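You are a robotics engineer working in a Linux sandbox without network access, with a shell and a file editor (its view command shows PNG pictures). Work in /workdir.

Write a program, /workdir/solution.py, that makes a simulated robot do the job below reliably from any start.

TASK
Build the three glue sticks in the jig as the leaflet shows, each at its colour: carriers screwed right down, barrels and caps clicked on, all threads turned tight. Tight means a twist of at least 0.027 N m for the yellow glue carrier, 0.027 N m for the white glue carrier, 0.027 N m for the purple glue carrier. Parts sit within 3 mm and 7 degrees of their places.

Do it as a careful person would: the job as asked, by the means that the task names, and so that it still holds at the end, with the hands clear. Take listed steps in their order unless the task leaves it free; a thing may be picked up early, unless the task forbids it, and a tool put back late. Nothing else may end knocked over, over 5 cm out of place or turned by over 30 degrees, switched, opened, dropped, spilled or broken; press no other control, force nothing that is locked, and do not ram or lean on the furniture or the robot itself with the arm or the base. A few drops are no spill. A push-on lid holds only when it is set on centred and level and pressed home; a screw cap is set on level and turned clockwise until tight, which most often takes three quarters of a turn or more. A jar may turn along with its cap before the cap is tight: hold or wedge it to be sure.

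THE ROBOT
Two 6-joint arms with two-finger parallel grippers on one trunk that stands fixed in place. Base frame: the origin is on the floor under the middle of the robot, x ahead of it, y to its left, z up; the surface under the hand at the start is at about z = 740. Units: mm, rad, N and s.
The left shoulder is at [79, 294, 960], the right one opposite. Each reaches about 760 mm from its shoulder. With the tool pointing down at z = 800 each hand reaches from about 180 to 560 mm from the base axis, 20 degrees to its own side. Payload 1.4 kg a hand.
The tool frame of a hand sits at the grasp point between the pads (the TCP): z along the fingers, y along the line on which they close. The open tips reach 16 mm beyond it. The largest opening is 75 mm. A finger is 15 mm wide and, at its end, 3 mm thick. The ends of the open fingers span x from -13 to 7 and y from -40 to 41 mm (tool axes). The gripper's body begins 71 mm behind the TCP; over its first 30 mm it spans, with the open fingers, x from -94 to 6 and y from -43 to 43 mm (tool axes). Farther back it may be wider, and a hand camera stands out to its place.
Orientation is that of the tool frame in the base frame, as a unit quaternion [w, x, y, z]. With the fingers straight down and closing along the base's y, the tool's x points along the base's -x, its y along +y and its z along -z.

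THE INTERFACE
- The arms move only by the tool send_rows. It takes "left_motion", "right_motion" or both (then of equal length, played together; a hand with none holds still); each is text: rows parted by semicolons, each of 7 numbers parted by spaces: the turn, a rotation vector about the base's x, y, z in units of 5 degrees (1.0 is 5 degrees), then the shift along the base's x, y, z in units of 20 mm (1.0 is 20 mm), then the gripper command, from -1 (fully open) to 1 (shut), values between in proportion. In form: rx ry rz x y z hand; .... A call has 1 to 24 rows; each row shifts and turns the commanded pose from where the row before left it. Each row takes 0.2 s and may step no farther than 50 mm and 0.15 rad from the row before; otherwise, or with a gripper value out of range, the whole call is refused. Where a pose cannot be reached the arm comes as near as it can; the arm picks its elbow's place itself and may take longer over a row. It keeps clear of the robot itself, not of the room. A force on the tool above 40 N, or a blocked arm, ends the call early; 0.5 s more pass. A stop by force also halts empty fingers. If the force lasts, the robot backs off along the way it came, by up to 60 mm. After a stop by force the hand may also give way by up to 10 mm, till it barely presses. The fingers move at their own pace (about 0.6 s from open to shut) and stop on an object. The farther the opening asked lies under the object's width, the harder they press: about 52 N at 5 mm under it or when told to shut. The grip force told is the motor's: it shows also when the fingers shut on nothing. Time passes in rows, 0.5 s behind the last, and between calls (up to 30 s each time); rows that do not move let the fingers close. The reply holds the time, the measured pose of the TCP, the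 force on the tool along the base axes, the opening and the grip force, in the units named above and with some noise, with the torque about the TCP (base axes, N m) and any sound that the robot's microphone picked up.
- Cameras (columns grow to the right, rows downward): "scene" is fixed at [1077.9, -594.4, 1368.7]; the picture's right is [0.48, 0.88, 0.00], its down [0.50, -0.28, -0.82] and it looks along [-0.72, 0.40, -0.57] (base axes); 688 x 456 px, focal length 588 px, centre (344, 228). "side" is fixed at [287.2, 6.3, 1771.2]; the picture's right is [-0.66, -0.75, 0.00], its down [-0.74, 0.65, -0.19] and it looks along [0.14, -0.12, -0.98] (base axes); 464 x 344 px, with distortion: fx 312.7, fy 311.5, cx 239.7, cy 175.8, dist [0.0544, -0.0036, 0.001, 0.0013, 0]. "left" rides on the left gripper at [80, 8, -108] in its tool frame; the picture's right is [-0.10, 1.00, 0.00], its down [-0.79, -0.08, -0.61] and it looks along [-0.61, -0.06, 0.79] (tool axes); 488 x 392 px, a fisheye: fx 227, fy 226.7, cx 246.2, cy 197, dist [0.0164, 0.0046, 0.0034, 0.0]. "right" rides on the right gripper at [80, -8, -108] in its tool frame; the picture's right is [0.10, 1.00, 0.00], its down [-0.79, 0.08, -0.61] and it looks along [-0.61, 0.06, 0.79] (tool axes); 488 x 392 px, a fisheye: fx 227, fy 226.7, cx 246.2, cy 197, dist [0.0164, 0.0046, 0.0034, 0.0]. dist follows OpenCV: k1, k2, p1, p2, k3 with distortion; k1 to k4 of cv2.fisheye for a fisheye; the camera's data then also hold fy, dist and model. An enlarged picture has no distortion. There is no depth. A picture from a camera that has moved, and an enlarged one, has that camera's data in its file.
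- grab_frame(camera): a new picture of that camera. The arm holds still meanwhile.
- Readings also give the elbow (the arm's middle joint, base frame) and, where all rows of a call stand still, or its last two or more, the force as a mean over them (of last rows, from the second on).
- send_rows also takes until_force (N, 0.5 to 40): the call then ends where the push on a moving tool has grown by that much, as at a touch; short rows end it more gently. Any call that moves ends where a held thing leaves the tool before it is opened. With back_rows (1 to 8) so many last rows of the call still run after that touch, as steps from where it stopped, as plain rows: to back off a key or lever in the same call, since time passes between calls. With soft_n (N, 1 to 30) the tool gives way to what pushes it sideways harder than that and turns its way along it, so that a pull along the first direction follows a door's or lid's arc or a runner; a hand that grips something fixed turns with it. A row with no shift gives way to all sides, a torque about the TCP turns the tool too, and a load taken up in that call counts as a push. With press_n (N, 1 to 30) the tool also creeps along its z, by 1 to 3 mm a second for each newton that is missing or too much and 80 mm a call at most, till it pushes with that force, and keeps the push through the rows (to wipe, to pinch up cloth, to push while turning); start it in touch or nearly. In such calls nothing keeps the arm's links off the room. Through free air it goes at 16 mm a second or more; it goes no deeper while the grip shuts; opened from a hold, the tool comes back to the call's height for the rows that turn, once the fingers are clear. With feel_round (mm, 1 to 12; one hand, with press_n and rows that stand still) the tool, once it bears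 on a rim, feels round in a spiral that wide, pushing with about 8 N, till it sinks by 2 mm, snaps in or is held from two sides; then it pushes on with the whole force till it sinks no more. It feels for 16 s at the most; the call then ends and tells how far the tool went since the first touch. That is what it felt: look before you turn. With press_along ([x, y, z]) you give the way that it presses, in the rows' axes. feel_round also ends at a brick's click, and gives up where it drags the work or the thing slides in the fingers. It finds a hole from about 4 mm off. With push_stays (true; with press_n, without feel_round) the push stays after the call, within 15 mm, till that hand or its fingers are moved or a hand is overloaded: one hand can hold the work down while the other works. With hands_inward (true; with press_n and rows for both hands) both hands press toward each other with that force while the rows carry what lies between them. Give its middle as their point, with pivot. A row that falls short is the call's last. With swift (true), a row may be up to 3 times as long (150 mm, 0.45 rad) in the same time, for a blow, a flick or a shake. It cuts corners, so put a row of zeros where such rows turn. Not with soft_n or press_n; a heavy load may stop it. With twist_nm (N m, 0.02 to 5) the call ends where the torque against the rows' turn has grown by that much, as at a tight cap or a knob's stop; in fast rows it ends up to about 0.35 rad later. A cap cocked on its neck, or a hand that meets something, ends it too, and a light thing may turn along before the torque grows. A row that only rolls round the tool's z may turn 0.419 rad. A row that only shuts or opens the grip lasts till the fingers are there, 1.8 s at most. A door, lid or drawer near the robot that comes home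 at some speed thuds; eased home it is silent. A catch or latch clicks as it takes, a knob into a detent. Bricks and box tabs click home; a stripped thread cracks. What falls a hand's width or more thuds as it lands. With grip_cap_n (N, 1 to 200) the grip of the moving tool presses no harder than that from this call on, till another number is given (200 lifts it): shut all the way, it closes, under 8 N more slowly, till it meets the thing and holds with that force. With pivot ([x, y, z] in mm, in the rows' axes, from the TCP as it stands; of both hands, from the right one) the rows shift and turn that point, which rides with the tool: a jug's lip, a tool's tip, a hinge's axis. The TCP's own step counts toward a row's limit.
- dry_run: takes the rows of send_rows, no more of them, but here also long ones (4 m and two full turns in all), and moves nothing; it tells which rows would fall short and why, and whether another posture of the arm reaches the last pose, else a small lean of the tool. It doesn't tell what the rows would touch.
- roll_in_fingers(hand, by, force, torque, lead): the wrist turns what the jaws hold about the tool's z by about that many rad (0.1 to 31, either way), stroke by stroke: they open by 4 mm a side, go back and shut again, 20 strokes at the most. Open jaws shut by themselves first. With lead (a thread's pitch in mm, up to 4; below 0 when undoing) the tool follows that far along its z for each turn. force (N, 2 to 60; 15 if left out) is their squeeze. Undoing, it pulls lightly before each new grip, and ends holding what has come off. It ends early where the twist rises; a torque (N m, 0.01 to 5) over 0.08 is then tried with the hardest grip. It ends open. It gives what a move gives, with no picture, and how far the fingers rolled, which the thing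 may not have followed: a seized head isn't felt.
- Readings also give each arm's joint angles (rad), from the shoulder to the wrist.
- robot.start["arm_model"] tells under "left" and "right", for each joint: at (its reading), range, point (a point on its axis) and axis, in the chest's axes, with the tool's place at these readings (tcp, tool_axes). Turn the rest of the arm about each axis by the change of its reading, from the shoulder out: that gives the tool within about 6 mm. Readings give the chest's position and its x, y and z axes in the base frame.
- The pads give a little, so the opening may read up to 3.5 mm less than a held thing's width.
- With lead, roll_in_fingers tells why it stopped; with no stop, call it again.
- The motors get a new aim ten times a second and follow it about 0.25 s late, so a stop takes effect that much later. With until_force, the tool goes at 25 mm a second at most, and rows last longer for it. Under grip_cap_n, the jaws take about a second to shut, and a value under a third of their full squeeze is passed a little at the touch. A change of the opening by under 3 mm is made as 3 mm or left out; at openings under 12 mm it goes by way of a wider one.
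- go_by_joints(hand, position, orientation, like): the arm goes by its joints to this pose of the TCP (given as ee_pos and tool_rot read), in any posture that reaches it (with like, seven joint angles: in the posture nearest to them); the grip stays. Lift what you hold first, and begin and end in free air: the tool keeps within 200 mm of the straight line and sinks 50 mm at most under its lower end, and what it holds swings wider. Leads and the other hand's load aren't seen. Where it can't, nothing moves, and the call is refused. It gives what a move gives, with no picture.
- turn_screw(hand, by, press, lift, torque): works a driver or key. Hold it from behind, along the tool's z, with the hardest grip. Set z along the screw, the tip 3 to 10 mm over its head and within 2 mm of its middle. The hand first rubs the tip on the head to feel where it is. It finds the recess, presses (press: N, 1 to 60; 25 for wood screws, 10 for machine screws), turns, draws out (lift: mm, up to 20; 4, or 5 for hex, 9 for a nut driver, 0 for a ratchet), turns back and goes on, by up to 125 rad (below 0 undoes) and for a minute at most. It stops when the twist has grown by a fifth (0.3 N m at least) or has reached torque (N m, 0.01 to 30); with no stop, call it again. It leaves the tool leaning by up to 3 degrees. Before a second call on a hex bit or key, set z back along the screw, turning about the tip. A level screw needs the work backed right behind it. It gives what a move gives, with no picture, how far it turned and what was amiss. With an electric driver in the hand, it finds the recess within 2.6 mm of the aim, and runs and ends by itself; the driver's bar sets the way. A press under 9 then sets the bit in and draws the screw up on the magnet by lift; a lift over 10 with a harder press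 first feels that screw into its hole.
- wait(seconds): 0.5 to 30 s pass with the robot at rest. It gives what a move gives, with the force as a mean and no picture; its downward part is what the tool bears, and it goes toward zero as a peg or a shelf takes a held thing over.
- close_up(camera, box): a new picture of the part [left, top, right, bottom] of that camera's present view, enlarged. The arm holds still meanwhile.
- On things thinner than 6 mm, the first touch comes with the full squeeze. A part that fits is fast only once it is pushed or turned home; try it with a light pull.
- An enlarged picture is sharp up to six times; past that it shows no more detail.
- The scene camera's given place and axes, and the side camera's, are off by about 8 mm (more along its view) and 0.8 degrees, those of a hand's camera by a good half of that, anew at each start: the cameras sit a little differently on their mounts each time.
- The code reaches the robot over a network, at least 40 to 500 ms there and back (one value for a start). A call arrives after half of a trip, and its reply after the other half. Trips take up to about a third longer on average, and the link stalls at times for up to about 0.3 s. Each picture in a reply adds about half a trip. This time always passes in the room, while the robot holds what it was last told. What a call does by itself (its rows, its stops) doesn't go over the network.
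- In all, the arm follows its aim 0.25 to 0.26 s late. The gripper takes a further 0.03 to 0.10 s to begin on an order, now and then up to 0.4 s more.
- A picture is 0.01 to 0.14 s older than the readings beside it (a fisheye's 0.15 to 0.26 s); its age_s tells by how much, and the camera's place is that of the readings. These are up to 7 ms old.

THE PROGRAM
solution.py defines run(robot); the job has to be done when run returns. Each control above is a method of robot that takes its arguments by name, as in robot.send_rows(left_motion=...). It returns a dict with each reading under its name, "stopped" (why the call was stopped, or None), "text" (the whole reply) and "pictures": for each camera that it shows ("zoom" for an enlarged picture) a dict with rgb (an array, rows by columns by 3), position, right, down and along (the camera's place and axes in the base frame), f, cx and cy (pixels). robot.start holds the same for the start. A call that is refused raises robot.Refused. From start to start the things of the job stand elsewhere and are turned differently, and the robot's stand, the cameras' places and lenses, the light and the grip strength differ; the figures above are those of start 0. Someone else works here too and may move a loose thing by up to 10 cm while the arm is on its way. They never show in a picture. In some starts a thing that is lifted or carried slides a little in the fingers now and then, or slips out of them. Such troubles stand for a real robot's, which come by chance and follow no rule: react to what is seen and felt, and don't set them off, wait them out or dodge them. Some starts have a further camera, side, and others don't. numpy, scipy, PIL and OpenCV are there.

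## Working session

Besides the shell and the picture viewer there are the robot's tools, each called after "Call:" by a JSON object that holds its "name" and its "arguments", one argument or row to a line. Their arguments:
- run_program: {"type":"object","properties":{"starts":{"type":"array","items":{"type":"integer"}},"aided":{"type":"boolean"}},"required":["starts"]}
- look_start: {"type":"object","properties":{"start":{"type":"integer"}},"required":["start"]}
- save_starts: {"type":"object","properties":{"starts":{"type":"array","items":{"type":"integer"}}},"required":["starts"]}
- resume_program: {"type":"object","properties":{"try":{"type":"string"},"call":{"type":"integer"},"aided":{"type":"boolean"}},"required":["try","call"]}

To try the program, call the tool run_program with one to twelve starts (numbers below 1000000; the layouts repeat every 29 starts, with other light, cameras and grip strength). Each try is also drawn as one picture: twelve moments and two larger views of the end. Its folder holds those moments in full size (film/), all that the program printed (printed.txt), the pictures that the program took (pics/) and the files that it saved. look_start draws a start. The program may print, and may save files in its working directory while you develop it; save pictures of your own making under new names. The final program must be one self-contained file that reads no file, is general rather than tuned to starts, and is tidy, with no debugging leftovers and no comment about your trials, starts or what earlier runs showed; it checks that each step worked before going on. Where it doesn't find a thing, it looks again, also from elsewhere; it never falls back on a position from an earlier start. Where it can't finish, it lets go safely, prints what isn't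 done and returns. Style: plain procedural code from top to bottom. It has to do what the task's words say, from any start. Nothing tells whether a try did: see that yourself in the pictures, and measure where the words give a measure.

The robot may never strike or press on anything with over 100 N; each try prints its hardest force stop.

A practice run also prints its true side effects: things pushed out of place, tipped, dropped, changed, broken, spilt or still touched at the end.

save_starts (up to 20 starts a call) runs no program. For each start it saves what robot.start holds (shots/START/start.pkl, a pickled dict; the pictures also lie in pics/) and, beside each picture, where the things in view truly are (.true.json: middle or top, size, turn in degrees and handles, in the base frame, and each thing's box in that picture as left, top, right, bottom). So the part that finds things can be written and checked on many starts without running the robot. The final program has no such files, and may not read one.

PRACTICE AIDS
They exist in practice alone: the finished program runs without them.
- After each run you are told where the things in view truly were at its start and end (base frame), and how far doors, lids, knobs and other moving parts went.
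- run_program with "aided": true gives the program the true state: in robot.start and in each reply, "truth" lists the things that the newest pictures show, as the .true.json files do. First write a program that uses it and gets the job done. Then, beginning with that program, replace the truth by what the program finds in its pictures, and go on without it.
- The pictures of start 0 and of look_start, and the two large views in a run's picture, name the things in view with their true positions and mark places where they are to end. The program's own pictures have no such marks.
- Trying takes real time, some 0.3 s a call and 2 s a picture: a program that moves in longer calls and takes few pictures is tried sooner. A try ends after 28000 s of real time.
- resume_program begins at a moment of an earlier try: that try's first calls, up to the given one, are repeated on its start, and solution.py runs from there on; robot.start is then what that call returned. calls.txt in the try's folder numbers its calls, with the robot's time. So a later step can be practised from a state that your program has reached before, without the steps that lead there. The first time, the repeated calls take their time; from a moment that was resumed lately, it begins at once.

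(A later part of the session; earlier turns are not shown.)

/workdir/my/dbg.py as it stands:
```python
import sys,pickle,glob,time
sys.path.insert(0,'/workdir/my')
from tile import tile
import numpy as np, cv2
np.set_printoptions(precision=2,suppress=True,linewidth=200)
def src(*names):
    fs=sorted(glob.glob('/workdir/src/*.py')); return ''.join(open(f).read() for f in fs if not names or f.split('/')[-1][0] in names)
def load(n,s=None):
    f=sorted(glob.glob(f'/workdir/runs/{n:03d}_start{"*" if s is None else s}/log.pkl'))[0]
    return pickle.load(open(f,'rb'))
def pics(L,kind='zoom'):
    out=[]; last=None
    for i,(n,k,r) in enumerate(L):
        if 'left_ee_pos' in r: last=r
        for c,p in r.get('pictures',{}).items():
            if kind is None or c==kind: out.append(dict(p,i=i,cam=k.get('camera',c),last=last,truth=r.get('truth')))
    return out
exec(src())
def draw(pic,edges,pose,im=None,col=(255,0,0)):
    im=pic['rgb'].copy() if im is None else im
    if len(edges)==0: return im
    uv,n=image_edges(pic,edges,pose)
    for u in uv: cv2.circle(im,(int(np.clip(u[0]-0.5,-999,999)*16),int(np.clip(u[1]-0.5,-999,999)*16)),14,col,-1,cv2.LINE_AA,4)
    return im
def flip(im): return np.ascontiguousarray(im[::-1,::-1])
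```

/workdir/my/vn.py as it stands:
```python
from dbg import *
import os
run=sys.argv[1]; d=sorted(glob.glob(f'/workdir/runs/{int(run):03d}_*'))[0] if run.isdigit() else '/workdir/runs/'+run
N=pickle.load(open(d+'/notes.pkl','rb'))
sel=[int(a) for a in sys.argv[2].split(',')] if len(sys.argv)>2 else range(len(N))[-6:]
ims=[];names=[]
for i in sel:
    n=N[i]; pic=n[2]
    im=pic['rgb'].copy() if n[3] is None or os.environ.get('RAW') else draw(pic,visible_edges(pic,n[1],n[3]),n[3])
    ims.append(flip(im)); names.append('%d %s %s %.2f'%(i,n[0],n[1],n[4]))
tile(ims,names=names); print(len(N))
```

Call:
{"name": "resume_program", "arguments": {
  "try": "018_start3",
  "call": 222,
  "aided": true
}}

```text
start 3: the program ran to its end; ended at 366 s after 45 calls; force stops 1, the hardest at 41 N; side effects: none; picture: runs/022_start3/film.png
truly, at the start (base frame, mm): yellow twist knob middle [465.0, 26.0, 774.0], turned -74.0 degrees; yellow glue core middle [562.0, -24.0, 778.0], turned -74.0 degrees; white twist knob middle [485.0, -46.0, 774.0], turned -74.0 degrees; white glue core middle [521.0, 121.0, 778.0], turned -74.0 degrees; purple twist knob middle [444.0, 98.0, 774.0], turned -74.0 degrees; purple glue core middle [541.0, 49.0, 778.0], turned -74.0 degrees; yellow glue carrier middle [409.0, -68.0, 750.0], turned -74.0 degrees; yellow stick barrel middle [521.0, -604.0, 786.0], turned -107.0 degrees; yellow sample cap middle [389.0, -643.0, 758.0], turned -107.0 degrees; white glue carrier middle [388.0, 4.0, 750.0], turned -74.0 degrees; white stick barrel middle [542.0, -533.0, 786.0], turned -107.0 degrees; white sample cap middle [432.0, -499.0, 758.0], turned -107.0 degrees; purple glue carrier middle [367.0, 76.0, 750.0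], turned -74.0 degrees; purple stick barrel middle [499.0, -676.0, 786.0], turned -107.0 degrees; purple sample cap middle [411.0, -571.0, 758.0], turned -107.0 degrees; kitting tray middle [465.0, 26.0, 745.0], turned -74.0 degrees
truly, at the end (base frame, mm): yellow twist knob middle [466.0, 26.0, 774.0], turned -73.0 degrees; yellow glue core middle [564.0, -24.0, 778.0], turned -73.0 degrees; white twist knob middle [520.0, -300.0, 782.0], turned -91.0 degrees; white glue core middle [520.0, -300.0, 818.0], turned -114.0 degrees; purple twist knob middle [445.0, 97.0, 774.0], turned -73.0 degrees; purple glue core middle [543.0, 48.0, 778.0], turned -73.0 degrees; yellow glue carrier middle [411.0, -69.0, 750.0], turned -73.0 degrees; yellow stick barrel middle [521.0, -604.0, 786.0], turned -107.0 degrees; yellow sample cap middle [389.0, -643.0, 758.0], turned -107.0 degrees; white stick barrel middle [520.0, -300.0, 808.0], turned -82.0 degrees; white sample cap middle [432.0, -499.0, 758.0], turned -107.0 degrees; purple glue carrier middle [368.0, 75.0, 750.0], turned -73.0 degrees; purple stick barrel middle [499.0, -676.0, 786.0], turned -107.0 degrees; purple sample cap middle [411.0, -571.0, 758.0], turned -107.0 degrees; leaflet middle [802.0, -369.0, 873.0], turned -103.0 degrees; kitting tray middle [463.0, -587.0, 745.0], turned -107.0 degrees
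```

```bash
cd /workdir; d=$(ls -d runs/* | tail -1); echo $d; cat $d/out.txt | cut -c1-190; cd my; python3 vn.py $(basename $d) 0,2,3,6,-5,-1
```

```text
runs/022_start3
  [1 311s] send_rows r {} [543.3, -531.9, 858.8] F [-0.6, -1.3, 1.3] T [0.0, 0.02, 0.03] op 54.7 0.0  
see barrel [ 534.9  -536.96  745.57] rot [-0.52  0.24 -0.  ] 0.8201754385964912
  [3 314s] send_rows r {} [538.2, -537.1, 788.6] F [-2.6, 1.3, 1.2] T [0.0, 0.04, -0.02] op 54.7 0.0  
see barrel [ 533.45 -538.71  746.27] rot [-0.53  0.28  0.  ] 0.9126637554585153
  [5 315s] send_rows r {} [537.2, -538.5, 780.2] F [0.3, 0.1, 0.8] T [0.02, 0.02, -0.03] op 54.7 0.1  
  [6 316s] send_rows r {'grip_cap_n': 200} [537.2, -538.1, 779.1] F [-1.5, 1.0, -0.3] T [0.0, -0.03, -0.01] op 29.9 57.3  
  [7 318s] send_rows r {} [537.2, -538.1, 779.1] F [-0.3, -0.1, -0.4] T [-0.01, 0.0, 0.03] op 29.9 56.9  
  [8 320s] send_rows r {} [535.3, -536.9, 869.3] F [2.1, -0.2, -1.0] T [0.0, -0.02, 0.0] op 29.9 57.2  
lifted [ 537.54 -538.61  836.64] rot [0.28 0.31 0.19] 0.7080745341614907 held [ 5.48  0.29 31.25] 29.9 57.2
  [10 324s] send_rows r {} [509.2, -299.9, 893.0] F [-0.2, 0.8, 1.3] T [0.02, 0.03, 0.05] op 29.7 57.0  
   REL barrel [ -6.76   1.64 107.28] lean [0.22 0.43] m 0.81 0.99 base [ 513.95 -302.85  752.57] held [ 9.72  0.07 28.65]
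  [12 326s] send_rows r {} [516.4, -301.2, 889.4] F [-2.1, -0.2, -0.2] T [0.04, 0.0, -0.02] op 29.7 57.1  
   REL barrel [ -2.25   0.79 105.77] lean [-0.79  0.41] m 0.84 0.99 base [ 513.71 -303.76  752.75] held [10.95 -0.15 25.63]
  [14 329s] send_rows r {} [517.5, -301.2, 813.8] F [-4.1, -0.4, 13.7] T [-0.03, 0.24, 0.02] op 29.7 56.8  
   REL barrel [-0.03  0.1  32.09] lean [-0.55  0.28] m 0.80 0.96 base [ 512.66 -302.45  750.88] held [10.79 -0.2  25.89]
  [16 331s] send_rows r {} [516.8, -302.0, 805.0] F [-1.2, 0.3, 1.4] T [0.01, 0.05, 0.01] op 29.7 57.1  
   REL barrel [-0.59  0.04 21.73] lean [-0.48  0.15] m 0.73 0.94 base [ 512.73 -303.3   752.68] held [10.63 -0.15 26.  ]
CHECKPOINT barrel_touch call 239
  [18 333s] send_rows r {} [515.3, -300.7, 804.3] F [-0.7, 0.3, 1.6] T [0.03, -0.11, 0.02] op 29.7 56.9  
   f 4 moved [-1.32  1.3  -0.89] [0.07 0.22 0.24] aim [-9.51 -0.   -5.72] [-0.    2.37 -0.03]
   REL barrel [-1.81  0.02 20.99] lean [-0.11  0.16] m 0.78 0.93 base [ 512.36 -302.13  752.25] held [10.69 -0.16 25.97]
  [20 335s] send_rows r {} [514.7, -301.4, 802.4] F [-1.8, 0.1, 6.2] T [-0.02, -0.05, -0.02] op 29.7 56.7  
   f 8 moved [-1.92  0.6  -2.79] [0.08 0.91 0.13] aim [-19.18  -0.01 -12.2 ] [-0.01  4.73 -0.05]
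   REL barrel [-1.71 -0.01 20.23] lean [0.43 0.12] m 0.76 0.92 base [ 511.46 -302.89  751.46] held [10.73 -0.16 25.97]
  [22 337s] send_rows r {} [513.2, -301.1, 800.0] F [0.7, 0.1, 11.4] T [-0.03, 0.01, -0.03] op 29.7 56.7  
   f 12 moved [-3.42  0.9  -5.19] [0.08 0.8  0.13] aim [-29.    -0.01 -18.69] [-0.01  7.1  -0.08]
   REL barrel [-1.75 -0.07 19.18] lean [0.4  0.16] m 0.79 0.93 base [ 509.83 -302.15  750.13] held [10.84 -0.22 25.88]
  [24 340s] send_rows r {} [512.0, -301.4, 798.1] F [1.4, -0.5, 14.8] T [0.0, -0.06, 0.0] op 29.7 57.0  
   f 16 moved [-4.62  0.6  -7.09] [0.06 1.63 0.12] aim [-38.97  -0.01 -25.59] [-0.02  9.46 -0.1 ]
   REL barrel [-1.66  0.07 18.32] lean [ 1.13 -0.01] m 0.72 0.91 base [ 508.38 -302.93  749.16] held [10.84 -0.09 25.92]
  [26 342s] send_rows r {} [510.6, -301.4, 796.2] F [-0.3, 0.2, 19.1] T [0.0, -0.13, -0.01] op 29.7 56.9  
   f 20 moved [-6.02  0.6  -8.99] [0.17 1.64 0.16] aim [-49.05  -0.01 -31.5 ] [-0.02 11.82 -0.13]
   REL barrel [-1.47  0.   17.87] lean [1.13 0.01] m 0.75 0.94 base [ 506.34 -302.89  747.49] held [10.75 -0.16 25.96]
  [28 344s] send_rows r {} [508.9, -301.8, 791.9] F [0.4, 0.7, 19.9] T [-0.08, -0.41, -0.07] op 29.7 57.3  heard: snap
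   f 24 moved [ -7.72   0.2  -13.29] [0.18 2.36 0.04] aim [-59.24  -0.01 -37.28] [-0.03 14.18 -0.15]
   REL barrel [-8.81  0.06 15.21] lean [ 1.92 -0.05] m 0.78 0.45 base [ 511.57 -303.25  746.  ] held [10.83 -0.15 25.89]
  [30 346s] send_rows r {} [506.3, -300.1, 787.5] F [4.1, -0.8, 23.7] T [0.1, -0.12, 0.02] op 29.7 56.6  
   f 28 moved [-10.32   1.9  -17.69] [0.18 2.36 0.04] aim [-69.59  -0.01 -44.72] [-0.04 16.54 -0.17]
   REL barrel [-15.23   0.89   2.7 ] lean [ 1.95 -0.01] m 0.81 0.14 base [ 515.48 -302.54  754.04] held [10.79 -0.17 25.87]
  [32 348s] send_rows r {} [515.8, -301.1, 795.6] F [-6.7, -0.5, 18.8] T [-0.01, 0.25, 0.02] op 29.7 57.0 stopped in row 6 (right hand): the force on the tool passed its limit at 41 N (the r
   f 32 moved [-0.82  0.9  -9.59] [0.23 0.44 0.05] aim [-80.04  -0.   -51.97] [-0.05 18.89 -0.19]
   REL barrel [-0.74 -0.12 15.04] lean [-0.06  0.08] m 0.74 0.95 base [ 511.43 -302.08  750.08] held [10.85 -0.22 25.8 ]
  [34 350s] send_rows r {} [515.6, -300.6, 796.5] F [-3.9, -1.1, 13.9] T [0.0, 0.24, 0.06] op 29.7 57.2  stops so far: 1, the hardest at 41 N
   REL barrel [-0.86 -0.08 15.08] lean [-0.4   0.13] m 0.77 0.96 base [ 511.78 -301.84  750.59] held [10.92 -0.19 25.81]
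  [36 351s] send_rows r {} [506.9, -301.1, 787.7] F [-1.7, 0.4, 1.0] T [0.06, -0.03, -0.02] op 54.7 0.1  stops so far: 1, the hardest at 41 N
  [37 352s] send_rows r {} [505.3, -299.4, 875.5] F [-1.1, -0.5, -1.9] T [-0.01, 0.01, 0.01] op 54.7 0.1  stops so far: 1, the hardest at 41 N
  [38 354s] send_rows r {} [508.7, -300.9, 872.7] F [-3.3, 0.1, -0.6] T [-0.05, -0.04, -0.01] op 54.7 0.1  stops so far: 1, the hardest at 41 N
   LOOK barrel rel [ 1.37  0.03 14.92] [-0.16 -0.91] on axis 14.88 m 0.98 0.79 0.77 base [ 513.28 -302.74  752.61] tool [ 10.09  -0.89 104.98]
  [40 357s] send_rows r {} [512.7, -303.1, 880.6] F [-3.1, -1.1, -0.3] T [0.0, 0.0, 0.0] op 54.7 0.1  stops so far: 1, the hardest at 41 N
   LOOK barrel rel [ 0.5   0.89 15.58] [ 0.83 -0.43] on axis 15.26 m 0.99 0.74 0.71 base [ 512.63 -301.26  753.03] tool [ 15.12  -6.56 111.47]
  [42 362s] send_rows r {} [508.5, -297.8, 880.5] F [2.9, 0.3, 0.3] T [-0.01, -0.02, 0.04] op 54.7 0.3  stops so far: 1, the hardest at 41 N
   LOOK barrel rel [ 0.68 -0.7  15.58] [-1.  -0.6] on axis 14.71 m 0.99 0.76 0.77 base [ 513.09 -304.45  752.96] tool [ 15.16   7.44 111.43]
  [44 366s] send_rows r {} [504.1, -301.9, 877.0] F [-4.2, 0.3, -0.2] T [0.01, 0.06, -0.08] op 54.7 0.0  stops so far: 1, the hardest at 41 N
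   LOOK barrel rel [-0.04  0.06 14.07] [-0.09  0.26] on axis 14.20 m 0.94 0.85 0.85 base [ 514.18 -304.28  752.79] tool [41.41 -1.14 99.89]
CHECKPOINT barrel_on call 267
20
```

View /workdir/my/a.png

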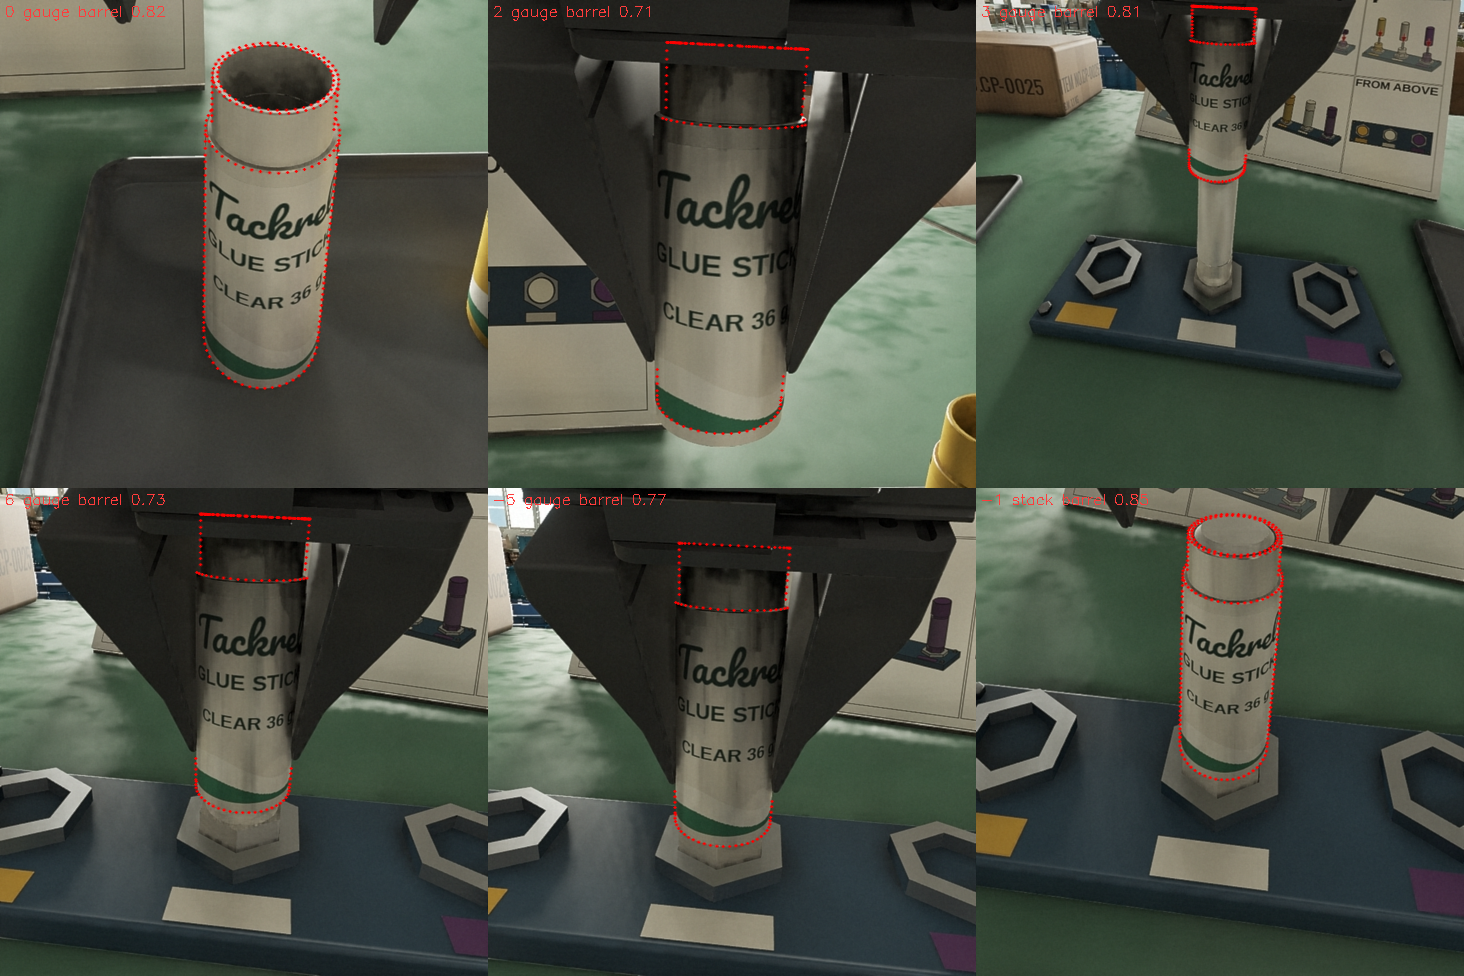

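```bash
cd /workdir && ls && wc -l src/*.py my/*.py && cat mk.sh && cat src/a_head.py src/b_arm.py
```

```text
__pycache__
mk.sh
my
pics
runs
shots
solution.py
src
start0
   90 src/a_head.py
  157 src/b_arm.py
  242 src/c_vision.py
  104 src/d_jig.py
   54 my/base.py
   31 my/cal2.py
   19 my/cam.py
   25 my/dbg.py
   46 my/dev.py
   38 my/e1.py
   17 my/e10.py
   22 my/e11.py
   22 my/e12.py
   14 my/e13.py
   18 my/e14.py
   22 my/e15.py
   29 my/e2.py
   19 my/e3.py
   29 my/e4.py
   31 my/e5.py
   22 my/e6.py
   30 my/e7.py
   20 my/e8.py
   22 my/e9.py
    8 my/f1.py
   15 my/f2.py
   20 my/f3.py
   46 my/f4.py
    9 my/f5.py
   19 my/f6.py
   67 my/fit0.py
   26 my/jigcal.py
   13 my/k1.py
   28 my/kcal.py
   27 my/kin.py
   10 my/lay.py
   13 my/lay2.py
   16 my/logs.py
   21 my/shapecal.py
   36 my/shapefit.py
   14 my/sheet.py
   10 my/t1.py
   14 my/tile.py
   11 my/vn.py
   74 my/x.py
 1620 total
#!/bin/bash
cd /workdir; cat src/*.py my/dev.py my/x.py my/$1.py > solution.py; python3 -m py_compile solution.py
"""Build three glue sticks in the jig: knobs, carriers, cores, barrels, caps.

Lengths are in mm, angles in rad, forces in N. A pose is a pair (R, p) in the base frame.
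"""
from types import SimpleNamespace

import cv2
import numpy as np
from scipy.optimize import least_squares
from scipy.spatial.transform import Rotation

DEG = np.pi / 180
UP = np.array([0.0, 0.0, 1.0])
TABLE_Z = 740.0
TRAY_Z = 744.0
TRAVEL_Z = 930.0
MIN_ELBOW = 0.55
COLOURS = ("yellow", "white", "purple")

# The jig, from the floor of its middle socket: x away from the labels, y along the row.
JIG_Z = 752.0
SOCKET_PITCH = 80.0
SOCKET_DEPTH = 5.5
SOCKET_FLATS = (13.85, 20.43)
LABEL = (-42.0, -27.0, 18.0)

# The parts, from the middle of their foot: outline as (radius, height), with the further
# rims that show, and the knob's hexagon as (half width across flats, height).
SHAPES = {
    "knob": dict(outline=[(13.1, 13.5), (13.1, 17.5), (11.4, 19.6), (2.55, 19.6), (2.55, 57.0), (1.25, 60.6)],
                 rims=[(11.4, 19.6), (1.25, 60.6)], hexagon=(13.5, 13.5)),
    "carrier": dict(outline=[(12.5, 0.0), (12.5, 12.0)], rims=[(12.5, 0.0), (12.5, 12.0), (4.05, 12.0)]),
    "core": dict(outline=[(12.25, 0.0), (12.25, 65.6), (10.4, 67.6)], rims=[(12.25, 0.0), (12.25, 65.6), (10.4, 67.6)]),
    "barrel": dict(outline=[(15.8, 0.0), (15.8, 69.2), (14.35, 69.2), (14.35, 83.5)],
                   rims=[(15.8, 0.0), (15.8, 69.2), (14.35, 83.5), (13.2, 83.5)]),
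    "cap": dict(outline=[(16.5, 0.0), (16.5, 27.75), (15.5, 28.75)], rims=[(16.5, 0.0), (16.5, 27.75), (15.5, 28.75)]),
}

# A finger's outline as the hand's camera sees it, in tool axes with y counted outward from the pad.
FINGER = np.array([[-45.55, 1.93, -28.5], [-17.97, 0.06, 2.04], [-5.32, 0.06, 16.0], [5.32, 0.05, 16.0],
                   [5.67, 2.69, 16.73], [5.9, 7.6, -11.45], [5.94, 21.35, -44.45]])


# ---------------------------------------------------------------- geometry

def turn(vector):
    return Rotation.from_rotvec(vector).as_matrix()


def turn_of(R):
    return Rotation.from_matrix(R).as_rotvec()


def unit(v):
    return v / (np.linalg.norm(v, axis=-1, keepdims=True) + 1e-12)


def compose(a, b):
    return a[0] @ b[0], a[0] @ b[1] + a[1]


def inverse(a):
    return a[0].T, -a[0].T @ a[1]


def shifted(pose, by):
    return pose[0], pose[1] + by


def upright(point, yaw=0.0):
    return turn(yaw * UP), np.array(point, float)


def yaw_of(R):
    return np.arctan2(R[1, 0] - R[0, 1], R[0, 0] + R[1, 1])


def lean_of(R):
    return np.arccos(np.clip(R[2, 2], -1, 1))


def wrap(angle, period):
    return (angle + period / 2) % period - period / 2


def tool_axes(yaw, tilt):
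    """Fingers pointing down, tilted forward by tilt, with forward at the heading yaw."""
    return turn(yaw * UP) @ turn([0, -tilt, 0]) @ np.diag([-1.0, 1.0, -1.0])


# ---------------------------------------------------------------- the arms

JOINTS = [0, 1, 3, 4, 5, 6]


def camera_pose(pic):
    return np.array([pic["right"], pic["down"], pic["along"]], float).T, np.array(pic["position"], float)


def make_arm(robot, side):
    start = robot.start
    model = {key: np.array(value, float) for key, value in start["arm_model"][side].items()}
    chest = np.array(start["chest axes"], float).T, np.array(start["chest position"], float)
    arm = SimpleNamespace(robot=robot, side=side, lens=start["pictures"][side], offsets=np.zeros(6))
    arm.axes = unit(model["axis"][JOINTS]) @ chest[0].T
    arm.points = model["point"][JOINTS] @ chest[0].T + chest[1]
    arm.at, arm.limits = model["at"][JOINTS], model["range"][JOINTS]
    arm.tool_at = compose(chest, (Rotation.from_matrix(model["tool_axes"].T).as_matrix(), model["tcp"]))
    take_readings(arm, start)
    arm.mount_given = compose(inverse(arm.read), camera_pose(arm.lens))
    arm.mount = arm.mount_given
    arm.aim, arm.width = arm.read, arm.opening
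    return arm


def take_readings(arm, reply):
    w, x, y, z = reply[arm.side + "_tool_rot"]
    arm.read = Rotation.from_quat([x, y, z, w]).as_matrix(), np.array(reply[arm.side + "_ee_pos"], float)
    arm.joints = np.array(reply[arm.side + "_joint angles"], float)[JOINTS]
    arm.force = np.array(reply[arm.side + "_ft_force"], float)
    arm.opening, arm.squeeze = reply[arm.side + "_opening"], reply[arm.side + "_finger_force"]


def forward(arm, joints):
    """The tool's pose at these joint angles, and its slopes (shift, then turn) by each joint."""
    chain, axes, points = (np.eye(3), np.zeros(3)), [], []
    for axis, point, R in zip(arm.axes, arm.points, turn(arm.axes * (joints - arm.at)[:, None])):
        axes.append(chain[0] @ axis)
        points.append(chain[0] @ point + chain[1])
        chain = compose(chain, (R, point - R @ point))
    pose = compose(chain, arm.tool_at)
    return pose, np.c_[np.cross(axes, pose[1] - np.array(points)), axes].T


def solve_joints(arm, pose):
    """Joint angles for a pose of the tool, and whether they reach it."""
    joints, scale = arm.at.copy(), np.array([200, 200, 200, 1, 1, 1])
    for _ in range(40):
        (R, p), slopes = forward(arm, joints)
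        miss, slopes = np.r_[pose[1] - p, turn_of(pose[0] @ R.T)] / scale, slopes / scale[:, None]
        if np.linalg.norm(miss) < 1e-3:
            return joints, True
        change = slopes.T @ np.linalg.solve(slopes @ slopes.T + 2e-3 * np.eye(6), miss)
        joints = np.clip(joints + change / max(1, abs(change).max() / 0.4), *arm.limits.T)
    return joints, False


def correction(arm, joints, offsets):
    """The motion that takes the hand from where it is read to where it truly is."""
    return compose(forward(arm, joints + offsets)[0], inverse(forward(arm, joints)[0]))


def tool_pose(arm):
    return compose(correction(arm, arm.joints, arm.offsets), arm.read)


def as_read(arm, pose):
    joints = solve_joints(arm, pose)[0] - arm.offsets
    return compose(inverse(correction(arm, joints, arm.offsets)), pose)


def heading(arm, point):
    return np.arctan2(*(point - arm.points[0])[1::-1])


def distance(arm, point):
    return np.hypot(*(point - arm.points[0])[:2])


def rows_between(a, b, step_mm, step_turn):
    spin, shift = turn_of(b[0] @ a[0].T), b[1] - a[1]
    count = int(max(1, np.ceil(np.linalg.norm(shift) / step_mm), np.ceil(np.linalg.norm(spin) / step_turn)))
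    return [np.r_[spin / (5 * DEG), shift / 20] / count] * count


def send(arm, rows, **options):
    """Play rows at the present grip; after a stop or a press the aim is where the tool stands."""
    grip = float(np.clip(1 - 2 * arm.width / 75, -1, 1))
    for first in range(0, len(rows), 24):
        part = rows[first:first + 24]
        text = "; ".join(" ".join("%.5f" % value for value in (*row, grip)) for row in part)
        reply = arm.robot.send_rows(**{arm.side + "_motion": text}, **options)
        take_readings(arm, reply)
        for row in part:
            arm.aim = turn(row[:3] * 5 * DEG) @ arm.aim[0], arm.aim[1] + row[3:] * 20
        cut_short = reply["stopped"] or "out of reach" in reply["text"]
        if cut_short or "press_n" in options or "soft_n" in options:
            arm.aim = arm.read
        if cut_short:
            break
    return reply


STILL = np.zeros(6)


def move(arm, *poses, step_mm=30.0, step_turn=0.12, rest=0, **options):
    """Take the tool in straight lines through true poses."""
    rows, last = [], arm.aim
    for pose in poses:
        goal = as_read(arm, pose)
        rows += rows_between(last, goal, step_mm, step_turn)
        last = goal
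    return send(arm, rows + [STILL] * rest, **options)


def park(arm):
    """Swing the arm out to its own side, clear of the other one's work."""
    outward = np.sign(arm.points[0][1]) * 65 * DEG
    here = tool_pose(arm)
    raised = here[0], np.r_[here[1][:2], max(here[1][2], TRAVEL_Z)]
    place = np.r_[arm.points[0][:2] + 300 * np.array([np.cos(outward), np.sin(outward)]), 1000]
    move(arm, raised, (tool_axes(outward, 15 * DEG), place), step_mm=45)


def set_grip(arm, width, **options):
    arm.width = width
    return send(arm, [STILL], **options)


# ---------------------------------------------------------------- the hand cameras

def placed(pic, pose):
    (right, down, along), position = pose[0].T, pose[1]
    return dict(pic, right=right, down=down, along=along, position=position)


def with_true_pose(arm, pic):
    arm.read = compose(camera_pose(pic), inverse(arm.mount_given))
    tool = tool_pose(arm)
    return dict(placed(pic, compose(tool, arm.mount)), tool=tool, opening=arm.opening)


def wide_picture(arm):
    return with_true_pose(arm, arm.robot.grab_frame(camera=arm.side)["pictures"][arm.side])


def close_picture(arm, point, radius):
    """An enlarged picture of the ball of this radius round a point."""
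    lens = placed(arm.lens, compose(tool_pose(arm), arm.mount))
    size = np.array(lens["rgb"].shape[1::-1])
    half = np.clip(lens["f"] * np.arctan(radius / np.linalg.norm(point - lens["position"])), 42, 150)
    middle = np.clip(project(lens, point), half, size - half)
    box = [int(value) for value in (*(middle - half), *(middle + half))]
    return with_true_pose(arm, arm.robot.close_up(camera=arm.side, box=box)["pictures"]["zoom"])
```

```bash
cd /workdir && cat src/c_vision.py src/d_jig.py
```

```text
# ---------------------------------------------------------------- edge models

def line(a, b, count=7):
    """Edge samples from a to b, each a point and a tangent."""
    a, b = np.array(a, float), np.array(b, float)
    share = np.arange(1, count + 1)[:, None] / (count + 1)
    return np.c_[a + share * (b - a), np.tile(unit(b - a), (count, 1))]


def polygon(corners, count=7):
    return np.vstack([line(corners[i - 1], corners[i], count) for i in range(len(corners))])


def circle(radius, z):
    a = np.linspace(0, 2 * np.pi, int(4 + 3 * radius), endpoint=False)
    return np.c_[radius * np.cos(a), radius * np.sin(a), 0 * a + z, -np.sin(a), np.cos(a), 0 * a]


def hexagon(half_flats, z, y=0.0):
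    a, radius = np.arange(6) * 60 * DEG, half_flats / np.cos(30 * DEG)
    return np.c_[radius * np.cos(a), y + radius * np.sin(a), np.full(6, z)]


def jig_edges():
    near, far, half = LABEL
    edges = []
    for y in (-SOCKET_PITCH, 0, SOCKET_PITCH):
        edges += [polygon(hexagon(flats, SOCKET_DEPTH, y)) for flats in SOCKET_FLATS]
        edges.append(polygon([[near, y - half, 0], [near, y + half, 0], [far, y + half, 0], [far, y - half, 0]]))
    return np.vstack(edges)


def finger_outlines(opening):
    return [(FINGER + [0, opening / 2, 0]) * [1, side, 1] for side in (-1, 1)]


def finger_edges(opening):
    return np.vstack([line(a, b, count) for outline in finger_outlines(opening)
                      for a, b, count in zip(outline, outline[1:], (16, 8, 4, 2, 12, 14))])


def part_edges(kind, eye):
    """A part's rims and its outline as seen from eye, in the part's own frame."""
    shape = SHAPES[kind]
    edges = [circle(radius, z) for radius, z in shape["rims"]]
    for (r0, z0), (r1, z1) in zip(shape["outline"], shape["outline"][1:]):
        if r0 == r1:
            spread = np.arccos(min(1.0, r0 / max(np.hypot(eye[0], eye[1]), 1e-6)))
            for a in np.arctan2(eye[1], eye[0]) + np.array([-spread, spread]):
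                x, y = r0 * np.cos(a), r0 * np.sin(a)
                edges.append(line([x, y, z0], [x, y, z1], int(2 + (z1 - z0) / 2.2)))
    if "hexagon" in shape:
        low, high = hexagon(shape["hexagon"][0], 0), hexagon(*shape["hexagon"])
        edges += [polygon(low), polygon(high)] + [line(a, b) for a, b in zip(low, high)]
    return np.vstack(edges)


def within(kind, points, margin=-0.15):
    """Which of the points, given in a part's frame, lie in the part grown by margin."""
    shape = SHAPES[kind]
    radii, heights = np.array(shape["outline"]).T
    x, y, z = np.moveaxis(points, -1, 0)
    found = (z > heights[0] - margin) & (z < heights[-1] + margin)
    found &= np.hypot(x, y) < np.interp(z, heights, radii) + margin
    if "hexagon" in shape:
        flats, top = shape["hexagon"]
        across = np.maximum(abs(y), abs(y) / 2 + abs(x) * np.cos(30 * DEG))
        found |= (z > -margin) & (z < top + margin) & (across < flats + margin)
    return found


def hidden(points, eye, kind, pose, margin=-0.15):
    """Which of the points a part at this pose hides from the eye."""
    R, p = pose
    start, way = (points - p) @ R, unit(eye - points) @ R
    reach = np.r_[np.arange(0.3, 6, 0.3), np.arange(6, 130, 1.0)]
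    return within(kind, start[:, None] + reach[None, :, None] * way[:, None], margin).any(axis=1)


def behind_hand(pic, points):
    """Which of the points the fingers or the gripper's body hide."""
    R, p = pic["tool"]
    if "fingers" not in pic:
        pic["fingers"] = np.zeros(pic["rgb"].shape[:2], np.uint8)
        for outline, side in zip(finger_outlines(pic["opening"]), (-1, 1)):
            root = outline[-1] + [[0, 6 * side, -27], [0, -22 * side, -27]]
            corners = project(pic, np.vstack([outline, root]) @ R.T + p).clip(-3000, 3000).astype(np.int32)
            cv2.fillPoly(pic["fingers"], [corners], 1)
            cv2.polylines(pic["fingers"], [corners], True, 1, 6)
    u, v = np.clip(project(pic, points), 0, np.array(pic["fingers"].shape[::-1]) - 1).astype(int).T
    local, eye = (points - p) @ R, (pic["position"] - p) @ R
    beside = abs(local[:, 1]) > pic["opening"] / 2
    return (beside & (pic["fingers"][v, u] > 0)) | (eye[0] - local[:, 0] > 1.85 * (local[:, 2] - eye[2]))


def visible_edges(pic, kind, pose, others=()):
    """The edge samples of a part or of the jig that neither it, the hand nor the others hide."""
    R, p = pose
    eye = pic["position"]
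    edges = jig_edges() if kind == "jig" else part_edges(kind, R.T @ (eye - p))
    points = edges[:, :3] @ R.T + p
    seen = ~behind_hand(pic, points)
    if kind != "jig":
        seen &= ~hidden(points, eye, kind, pose)
    for other, place in others:
        seen &= ~hidden(points, eye, other, place, 0.7)
    return edges[seen]


# ---------------------------------------------------------------- fitting models to pictures

def project(pic, points):
    d = np.asarray(points, float) - pic["position"]
    x, y, z = d @ pic["right"], d @ pic["down"], d @ pic["along"]
    if pic.get("model") == "fisheye":
        r = np.hypot(x, y) + 1e-9
        angle = np.arctan2(r, z)
        scale = angle * (1 + sum(k * angle ** (2 * i + 2) for i, k in enumerate(pic["dist"]))) / r
    else:
        scale = 1 / np.maximum(z, 1e-3)
    return np.stack([pic["cx"] + pic["f"] * x * scale, pic["cy"] + pic.get("fy", pic["f"]) * y * scale], -1)


def in_view(pic, uv, border=4):
    rows, columns = pic["rgb"].shape[:2]
    return (uv > border).all(-1) & (uv < [columns - border, rows - border]).all(-1)


def sample(image, uv):
    at = (uv - 0.5).astype(np.float32)
    return cv2.remap(image, at[..., 0], at[..., 1], cv2.INTER_CUBIC, borderMode=cv2.BORDER_REPLICATE)


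def tones(pic):
    """The picture as brightness and two colour differences."""
    if "tones" not in pic:
        rgb = cv2.GaussianBlur(pic["rgb"].astype(np.float32), (0, 0), 0.7)
        pic["tones"] = np.dstack([rgb.mean(2), 1.2 * (rgb[..., 0] - rgb[..., 1]), 1.2 * (rgb[..., 2] - rgb[..., 1])])
    return pic["tones"]


def edge_maps(pic):
    """For eight directions, how clearly an edge with that normal runs near each pixel."""
    if "edges" not in pic:
        soft = cv2.GaussianBlur(tones(pic), (0, 0), 0.8)
        level = cv2.blur(soft[..., 0], (15, 15))[..., None] + 25
        gx, gy = cv2.Sobel(soft, -1, 1, 0) / 4 / level, cv2.Sobel(soft, -1, 0, 1) / 4 / level
        slopes = [np.linalg.norm(gx * np.cos(a) + gy * np.sin(a), axis=2) for a in np.arange(8) * np.pi / 8]
        maps = [np.clip((slopes[i] - 1.5 * slopes[(i + 4) % 8] - 0.01) / 0.12, 0, 1) for i in range(8)]
        pic["edges"] = np.array([cv2.GaussianBlur(cv2.dilate(m, np.ones((3, 3))), (0, 0), 1.2) for m in maps])
        pic["edges"][:, [0, -1]] = pic["edges"][:, :, [0, -1]] = 0
    return pic["edges"]


def image_edges(pic, edges, pose):
    """Where edge samples fall in the picture, and their normals there."""
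    points = edges[:, :3] @ pose[0].T + pose[1]
    uv = project(pic, points)
    tangent = unit(project(pic, points + 0.1 * edges[:, 3:] @ pose[0].T) - uv)
    return uv, tangent[:, ::-1] * [1, -1]


def direction(normal):
    return np.round(np.arctan2(normal[:, 1], normal[:, 0]) / (np.pi / 8)).astype(int) % 8


def edge_scores(pic, edges, pose, shifts):
    """How well the edges lie on the picture's for each of many shifts of the pose."""
    maps, way = edge_maps(pic), direction(image_edges(pic, edges, pose)[1])
    uv = project(pic, (edges[:, :3] @ pose[0].T + pose[1])[None] + shifts[:, None])
    u, v = np.moveaxis(np.clip(uv, 0, np.array(maps.shape[:0:-1]) - 1).astype(int), -1, 0)
    return maps[way, v, u].mean(axis=1)


def nearest_edges(pic, uv, normal, reach):
    """How far along each normal the likeliest edge lies, and how clear it is."""
    steps = np.arange(-reach - 2, reach + 2.1)
    across = uv[:, None] + steps[None, :, None] * normal[:, None]
    along = normal[:, None, ::-1] * [-1, 1]
    profile = sum(sample(tones(pic), across + k * along) for k in (-2, 0, 2)) / 3
    slope = np.linalg.norm(profile[:, 2:] - profile[:, :-2], axis=2) / (profile[..., 0].mean(1)[:, None] + 25)
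    before, here, after = slope[:, :-2], slope[:, 1:-1], slope[:, 2:]
    offset = steps[2:-2] + 0.5 * (before - after) / np.minimum(before - 2 * here + after, -1e-9)
    merit = np.sqrt(np.minimum(here, 0.25)) * np.exp(-0.5 * (steps[2:-2] / (0.7 * reach)) ** 2)
    merit *= (here > before) & (here >= after) & (here > 0.035)
    best = np.arange(len(uv)), merit.argmax(axis=1)
    clear = np.minimum(here[best] / 0.12, 1) * (merit[best] > 0)
    return offset[best] * (clear > 0), clear


def fit(pic, edges_at, pose, free_mm=10.0, free_turn=0.1, reaches=(8, 6, 4, 3, 3)):
    """Move a pose till its edges lie on the picture's; gives the pose and the share that match."""
    R, p = pose
    prior = 1 / np.r_[np.broadcast_to(free_mm, 3), np.broadcast_to(free_turn, 3)] ** 2
    for reach in reaches:
        edges = edges_at((R, p))
        uv, normal = image_edges(pic, edges, (R, p))
        shown = in_view(pic, uv)
        if shown.sum() < 12:
            return pose, 0.0
        points, uv, normal = edges[shown, :3], uv[shown], normal[shown]
        offset, clear = nearest_edges(pic, uv, normal, reach)
        goal = uv + offset[:, None] * normal
        for step in range(4):
            lever = points @ R.T
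            nudges = [0 * lever] + [0 * lever + e for e in np.eye(3)] + [np.cross(e, lever) for e in np.eye(3)]
            misses = ((project(pic, lever + p + 1e-3 * np.array(nudges)) - goal) * normal).sum(-1)
            miss, slopes = misses[0], (misses[1:] - misses[0]) / 1e-3
            weighted = slopes * clear / (1 + (miss * (2 + 1.5 * step) / reach) ** 2) ** 2
            moved = np.r_[p - pose[1], turn_of(R @ pose[0].T)]
            change = -np.linalg.solve(weighted @ slopes.T + np.diag(prior), weighted @ miss + prior * moved)
            R, p = turn(change[3:]) @ R, p + change[:3]
    return (R, p), float(np.mean((clear > 0.3) & (abs(miss) < 1.2)))


def best_shift(pic, edges, pose, across):
    """The shift across the view, up to so many mm, that lays the edges best on the picture's."""
    maps = edge_maps(pic)
    uv, normal = image_edges(pic, edges, pose)
    gain = pic["f"] / ((edges[:, :3] @ pose[0].T + pose[1] - pic["position"]) @ pic["along"])
    step = 3 / gain.mean()
    span = np.arange(-np.ceil(across / step), np.ceil(across / step) + 1) * step
    u, v = (np.clip(uv[:, i, None] + gain[:, None] * span, 0, maps.shape[2 - i] - 1).astype(int) for i in (0, 1))
    scores = maps[direction(normal)[:, None, None], v[:, :, None], u[:, None, :]].mean(axis=0)
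    row, column = np.unravel_index(scores.argmax(), scores.shape)
    return scores.max(), shifted(pose, span[column] * pic["right"] + span[row] * pic["down"])


def locate(pic, edges_at, poses, across, deep, free_turn, tries=3):
    """Search round each of the poses, fit the likeliest finds and give the best with its match."""
    finds = []
    for pose in poses:
        edges, ray = edges_at(pose), pose[1] - pic["position"]
        count = 1 + 2 * int(np.ceil(deep / (0.025 * np.linalg.norm(ray))))
        if len(edges) >= 12:
            finds += [best_shift(pic, edges[::1 + len(edges) // 120], shifted(pose, depth * unit(ray)), across)
                      for depth in np.linspace(-deep, deep, count)]
    finds.sort(key=lambda find: -find[0])
    fits = [fit(pic, edges_at, pose, 10.0, free_turn) for _, pose in finds[:tries]]
    return max(fits, key=lambda result: result[1], default=(poses[0], 0.0))


# ---------------------------------------------------------------- the jig, and calibration on it

def plane_grid(x_range, y_range, z, step):
    x, y = np.meshgrid(np.arange(*x_range, step), np.arange(*y_range, step), indexing="ij")
    return np.dstack([x, y, np.full(x.shape, z)])


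def hues(rgb):
    """Red and blue against green, on a log scale."""
    logs = np.log(np.maximum(rgb.astype(np.float32), 0) + 8)
    return logs[..., 0] - logs[..., 1], logs[..., 2] - logs[..., 1]


def blue_plate(pic):
    """Where a wide picture shows the jig's blue plate."""
    grid = plane_grid((280, 720), (-560, 220), JIG_Z, 4.0)
    uv = project(pic, grid)
    red, blue = hues(sample(pic["rgb"], uv))
    bluish = np.clip(np.minimum(blue + 0.05, -red - 0.05), 0, 0.15) * in_view(pic, uv)
    score = sum(weight * cv2.blur(bluish, size, borderType=cv2.BORDER_CONSTANT)
                for weight, size in ((1, (56, 17)), (-1, (66, 33))))
    return grid[np.unravel_index(score.argmax(), score.shape)]


def reachable(arm, pose):
    """Whether the arm reaches the pose with its elbow still bent and its wrist off its stops."""
    joints, reached = solve_joints(arm, pose)
    return reached and joints[2] > MIN_ELBOW and (abs(joints - arm.limits.T)[:, 3:] > 0.08).all()


def viewpoint(arm, point, swing=0.0, tilt=20 * DEG, away=130.0):
    """A reachable pose from which the camera sees the point below the fingertips."""
    for extra in range(0, 300, 20):
        R = tool_axes(heading(arm, point) + swing, min(tilt + extra / 400, 50 * DEG))
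        pose = R, point - R @ [15, 0, away + extra]
        if pose[1][2] > TRAVEL_Z - 20 and reachable(arm, pose):
            break
    return pose


def calibrate_mount(arm):
    """Find how the camera sits on the hand from where it sees the fingers."""
    for width in (60, 45, 70, 35):
        set_grip(arm, width)
        send(arm, [STILL] * 2)
        tool = tool_pose(arm)
        pic = close_picture(arm, tool[1] - 8 * tool[0][:, 2], 50)
        edges = finger_edges(arm.opening)
        seen, match = locate(pic, lambda _: edges, [pic["tool"]], 14, 18, 0.004)
        if match > 0.7:
            arm.mount = compose(inverse(seen), camera_pose(pic))
            print("mount", arm.side, match, arm.mount[1] - arm.mount_given[1])
            return True
    return False


def sight_jig(arm, guess, across):
    """The jig's pose as a close picture from here shows it, with the picture; or None."""
    pic = close_picture(arm, guess[1], 125)
    spread = 4 * DEG if across > 20 else 0.0
    poses = [(turn([a, 0, b]) @ guess[0], guess[1])
             for a in {-spread, 0, spread} for b in {k * spread for k in range(-3, 4)}]
    deep = 0.004 * across * np.linalg.norm(guess[1] - pic["position"])
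    pose, match = locate(pic, lambda at: visible_edges(pic, "jig", at), poses, across, deep, 0.1, 5)
    pose, match = fit(pic, lambda at: visible_edges(pic, "jig", at), pose)
    return (pic, pose) if match > 0.7 else None


def fit_offsets(arm, sightings):
    """The joints' offsets that make all sightings show one level jig; gives that jig's pose."""
    def misses(x):
        found = [compose(correction(arm, joints, x[:6]), pose) for joints, pose in sightings]
        errors = [np.r_[p - x[6:9], 300 * turn_of(R @ turn(x[9] * UP).T)] for R, p in found]
        return np.r_[np.concatenate(errors), x[:6] / 0.04, (x[8] - JIG_Z) / 2]

    start = np.r_[arm.offsets, sightings[0][1][1], 0]
    result = least_squares(misses, start, loss="soft_l1", x_scale=[0.003] * 6 + [1, 1, 1, 0.003])
    arm.offsets = result.x[:6]
    print("offsets", arm.side, np.degrees(arm.offsets), result.x[6:9], np.degrees(result.x[9]), result.fun[:-7].std())
    return upright(result.x[6:9], result.x[9])


def calibrate(arm, first_look):
    """Look at the jig from several sides and learn the arm's offsets. Gives the jig's pose, or None."""
    sightings, jig = [], None
    for shift in ([0, 0, 0], [0, -70, 20], [-40, 70, 30], [30, 0, -30]):
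        move(arm, viewpoint(arm, first_look + shift, away=230), rest=2)
        if arm.mount is arm.mount_given and not calibrate_mount(arm):
            continue
        found = sight_jig(arm, upright(blue_plate(wide_picture(arm))), 25)
        if found:
            break
    else:
        return None
    for swing, aside, tilt, away in ((25, -50, 30, 150), (-25, -50, 10, 140), (0, 0, 35, 170), (-25, 50, 25, 140),
                                     (25, 50, 10, 150), (0, 0, 0, 140), (None,) * 4):
        if found:
            pic, pose = found
            sightings.append((arm.joints, compose(compose(arm.read, inverse(pic["tool"])), pose)))
            jig = fit_offsets(arm, sightings)
        if swing is not None:
            move(arm, viewpoint(arm, jig[1] + [0, aside, 0], swing * DEG, tilt * DEG, away), rest=2)
            found = sight_jig(arm, jig, 16)
    return jig if len(sightings) >= 3 else None
```

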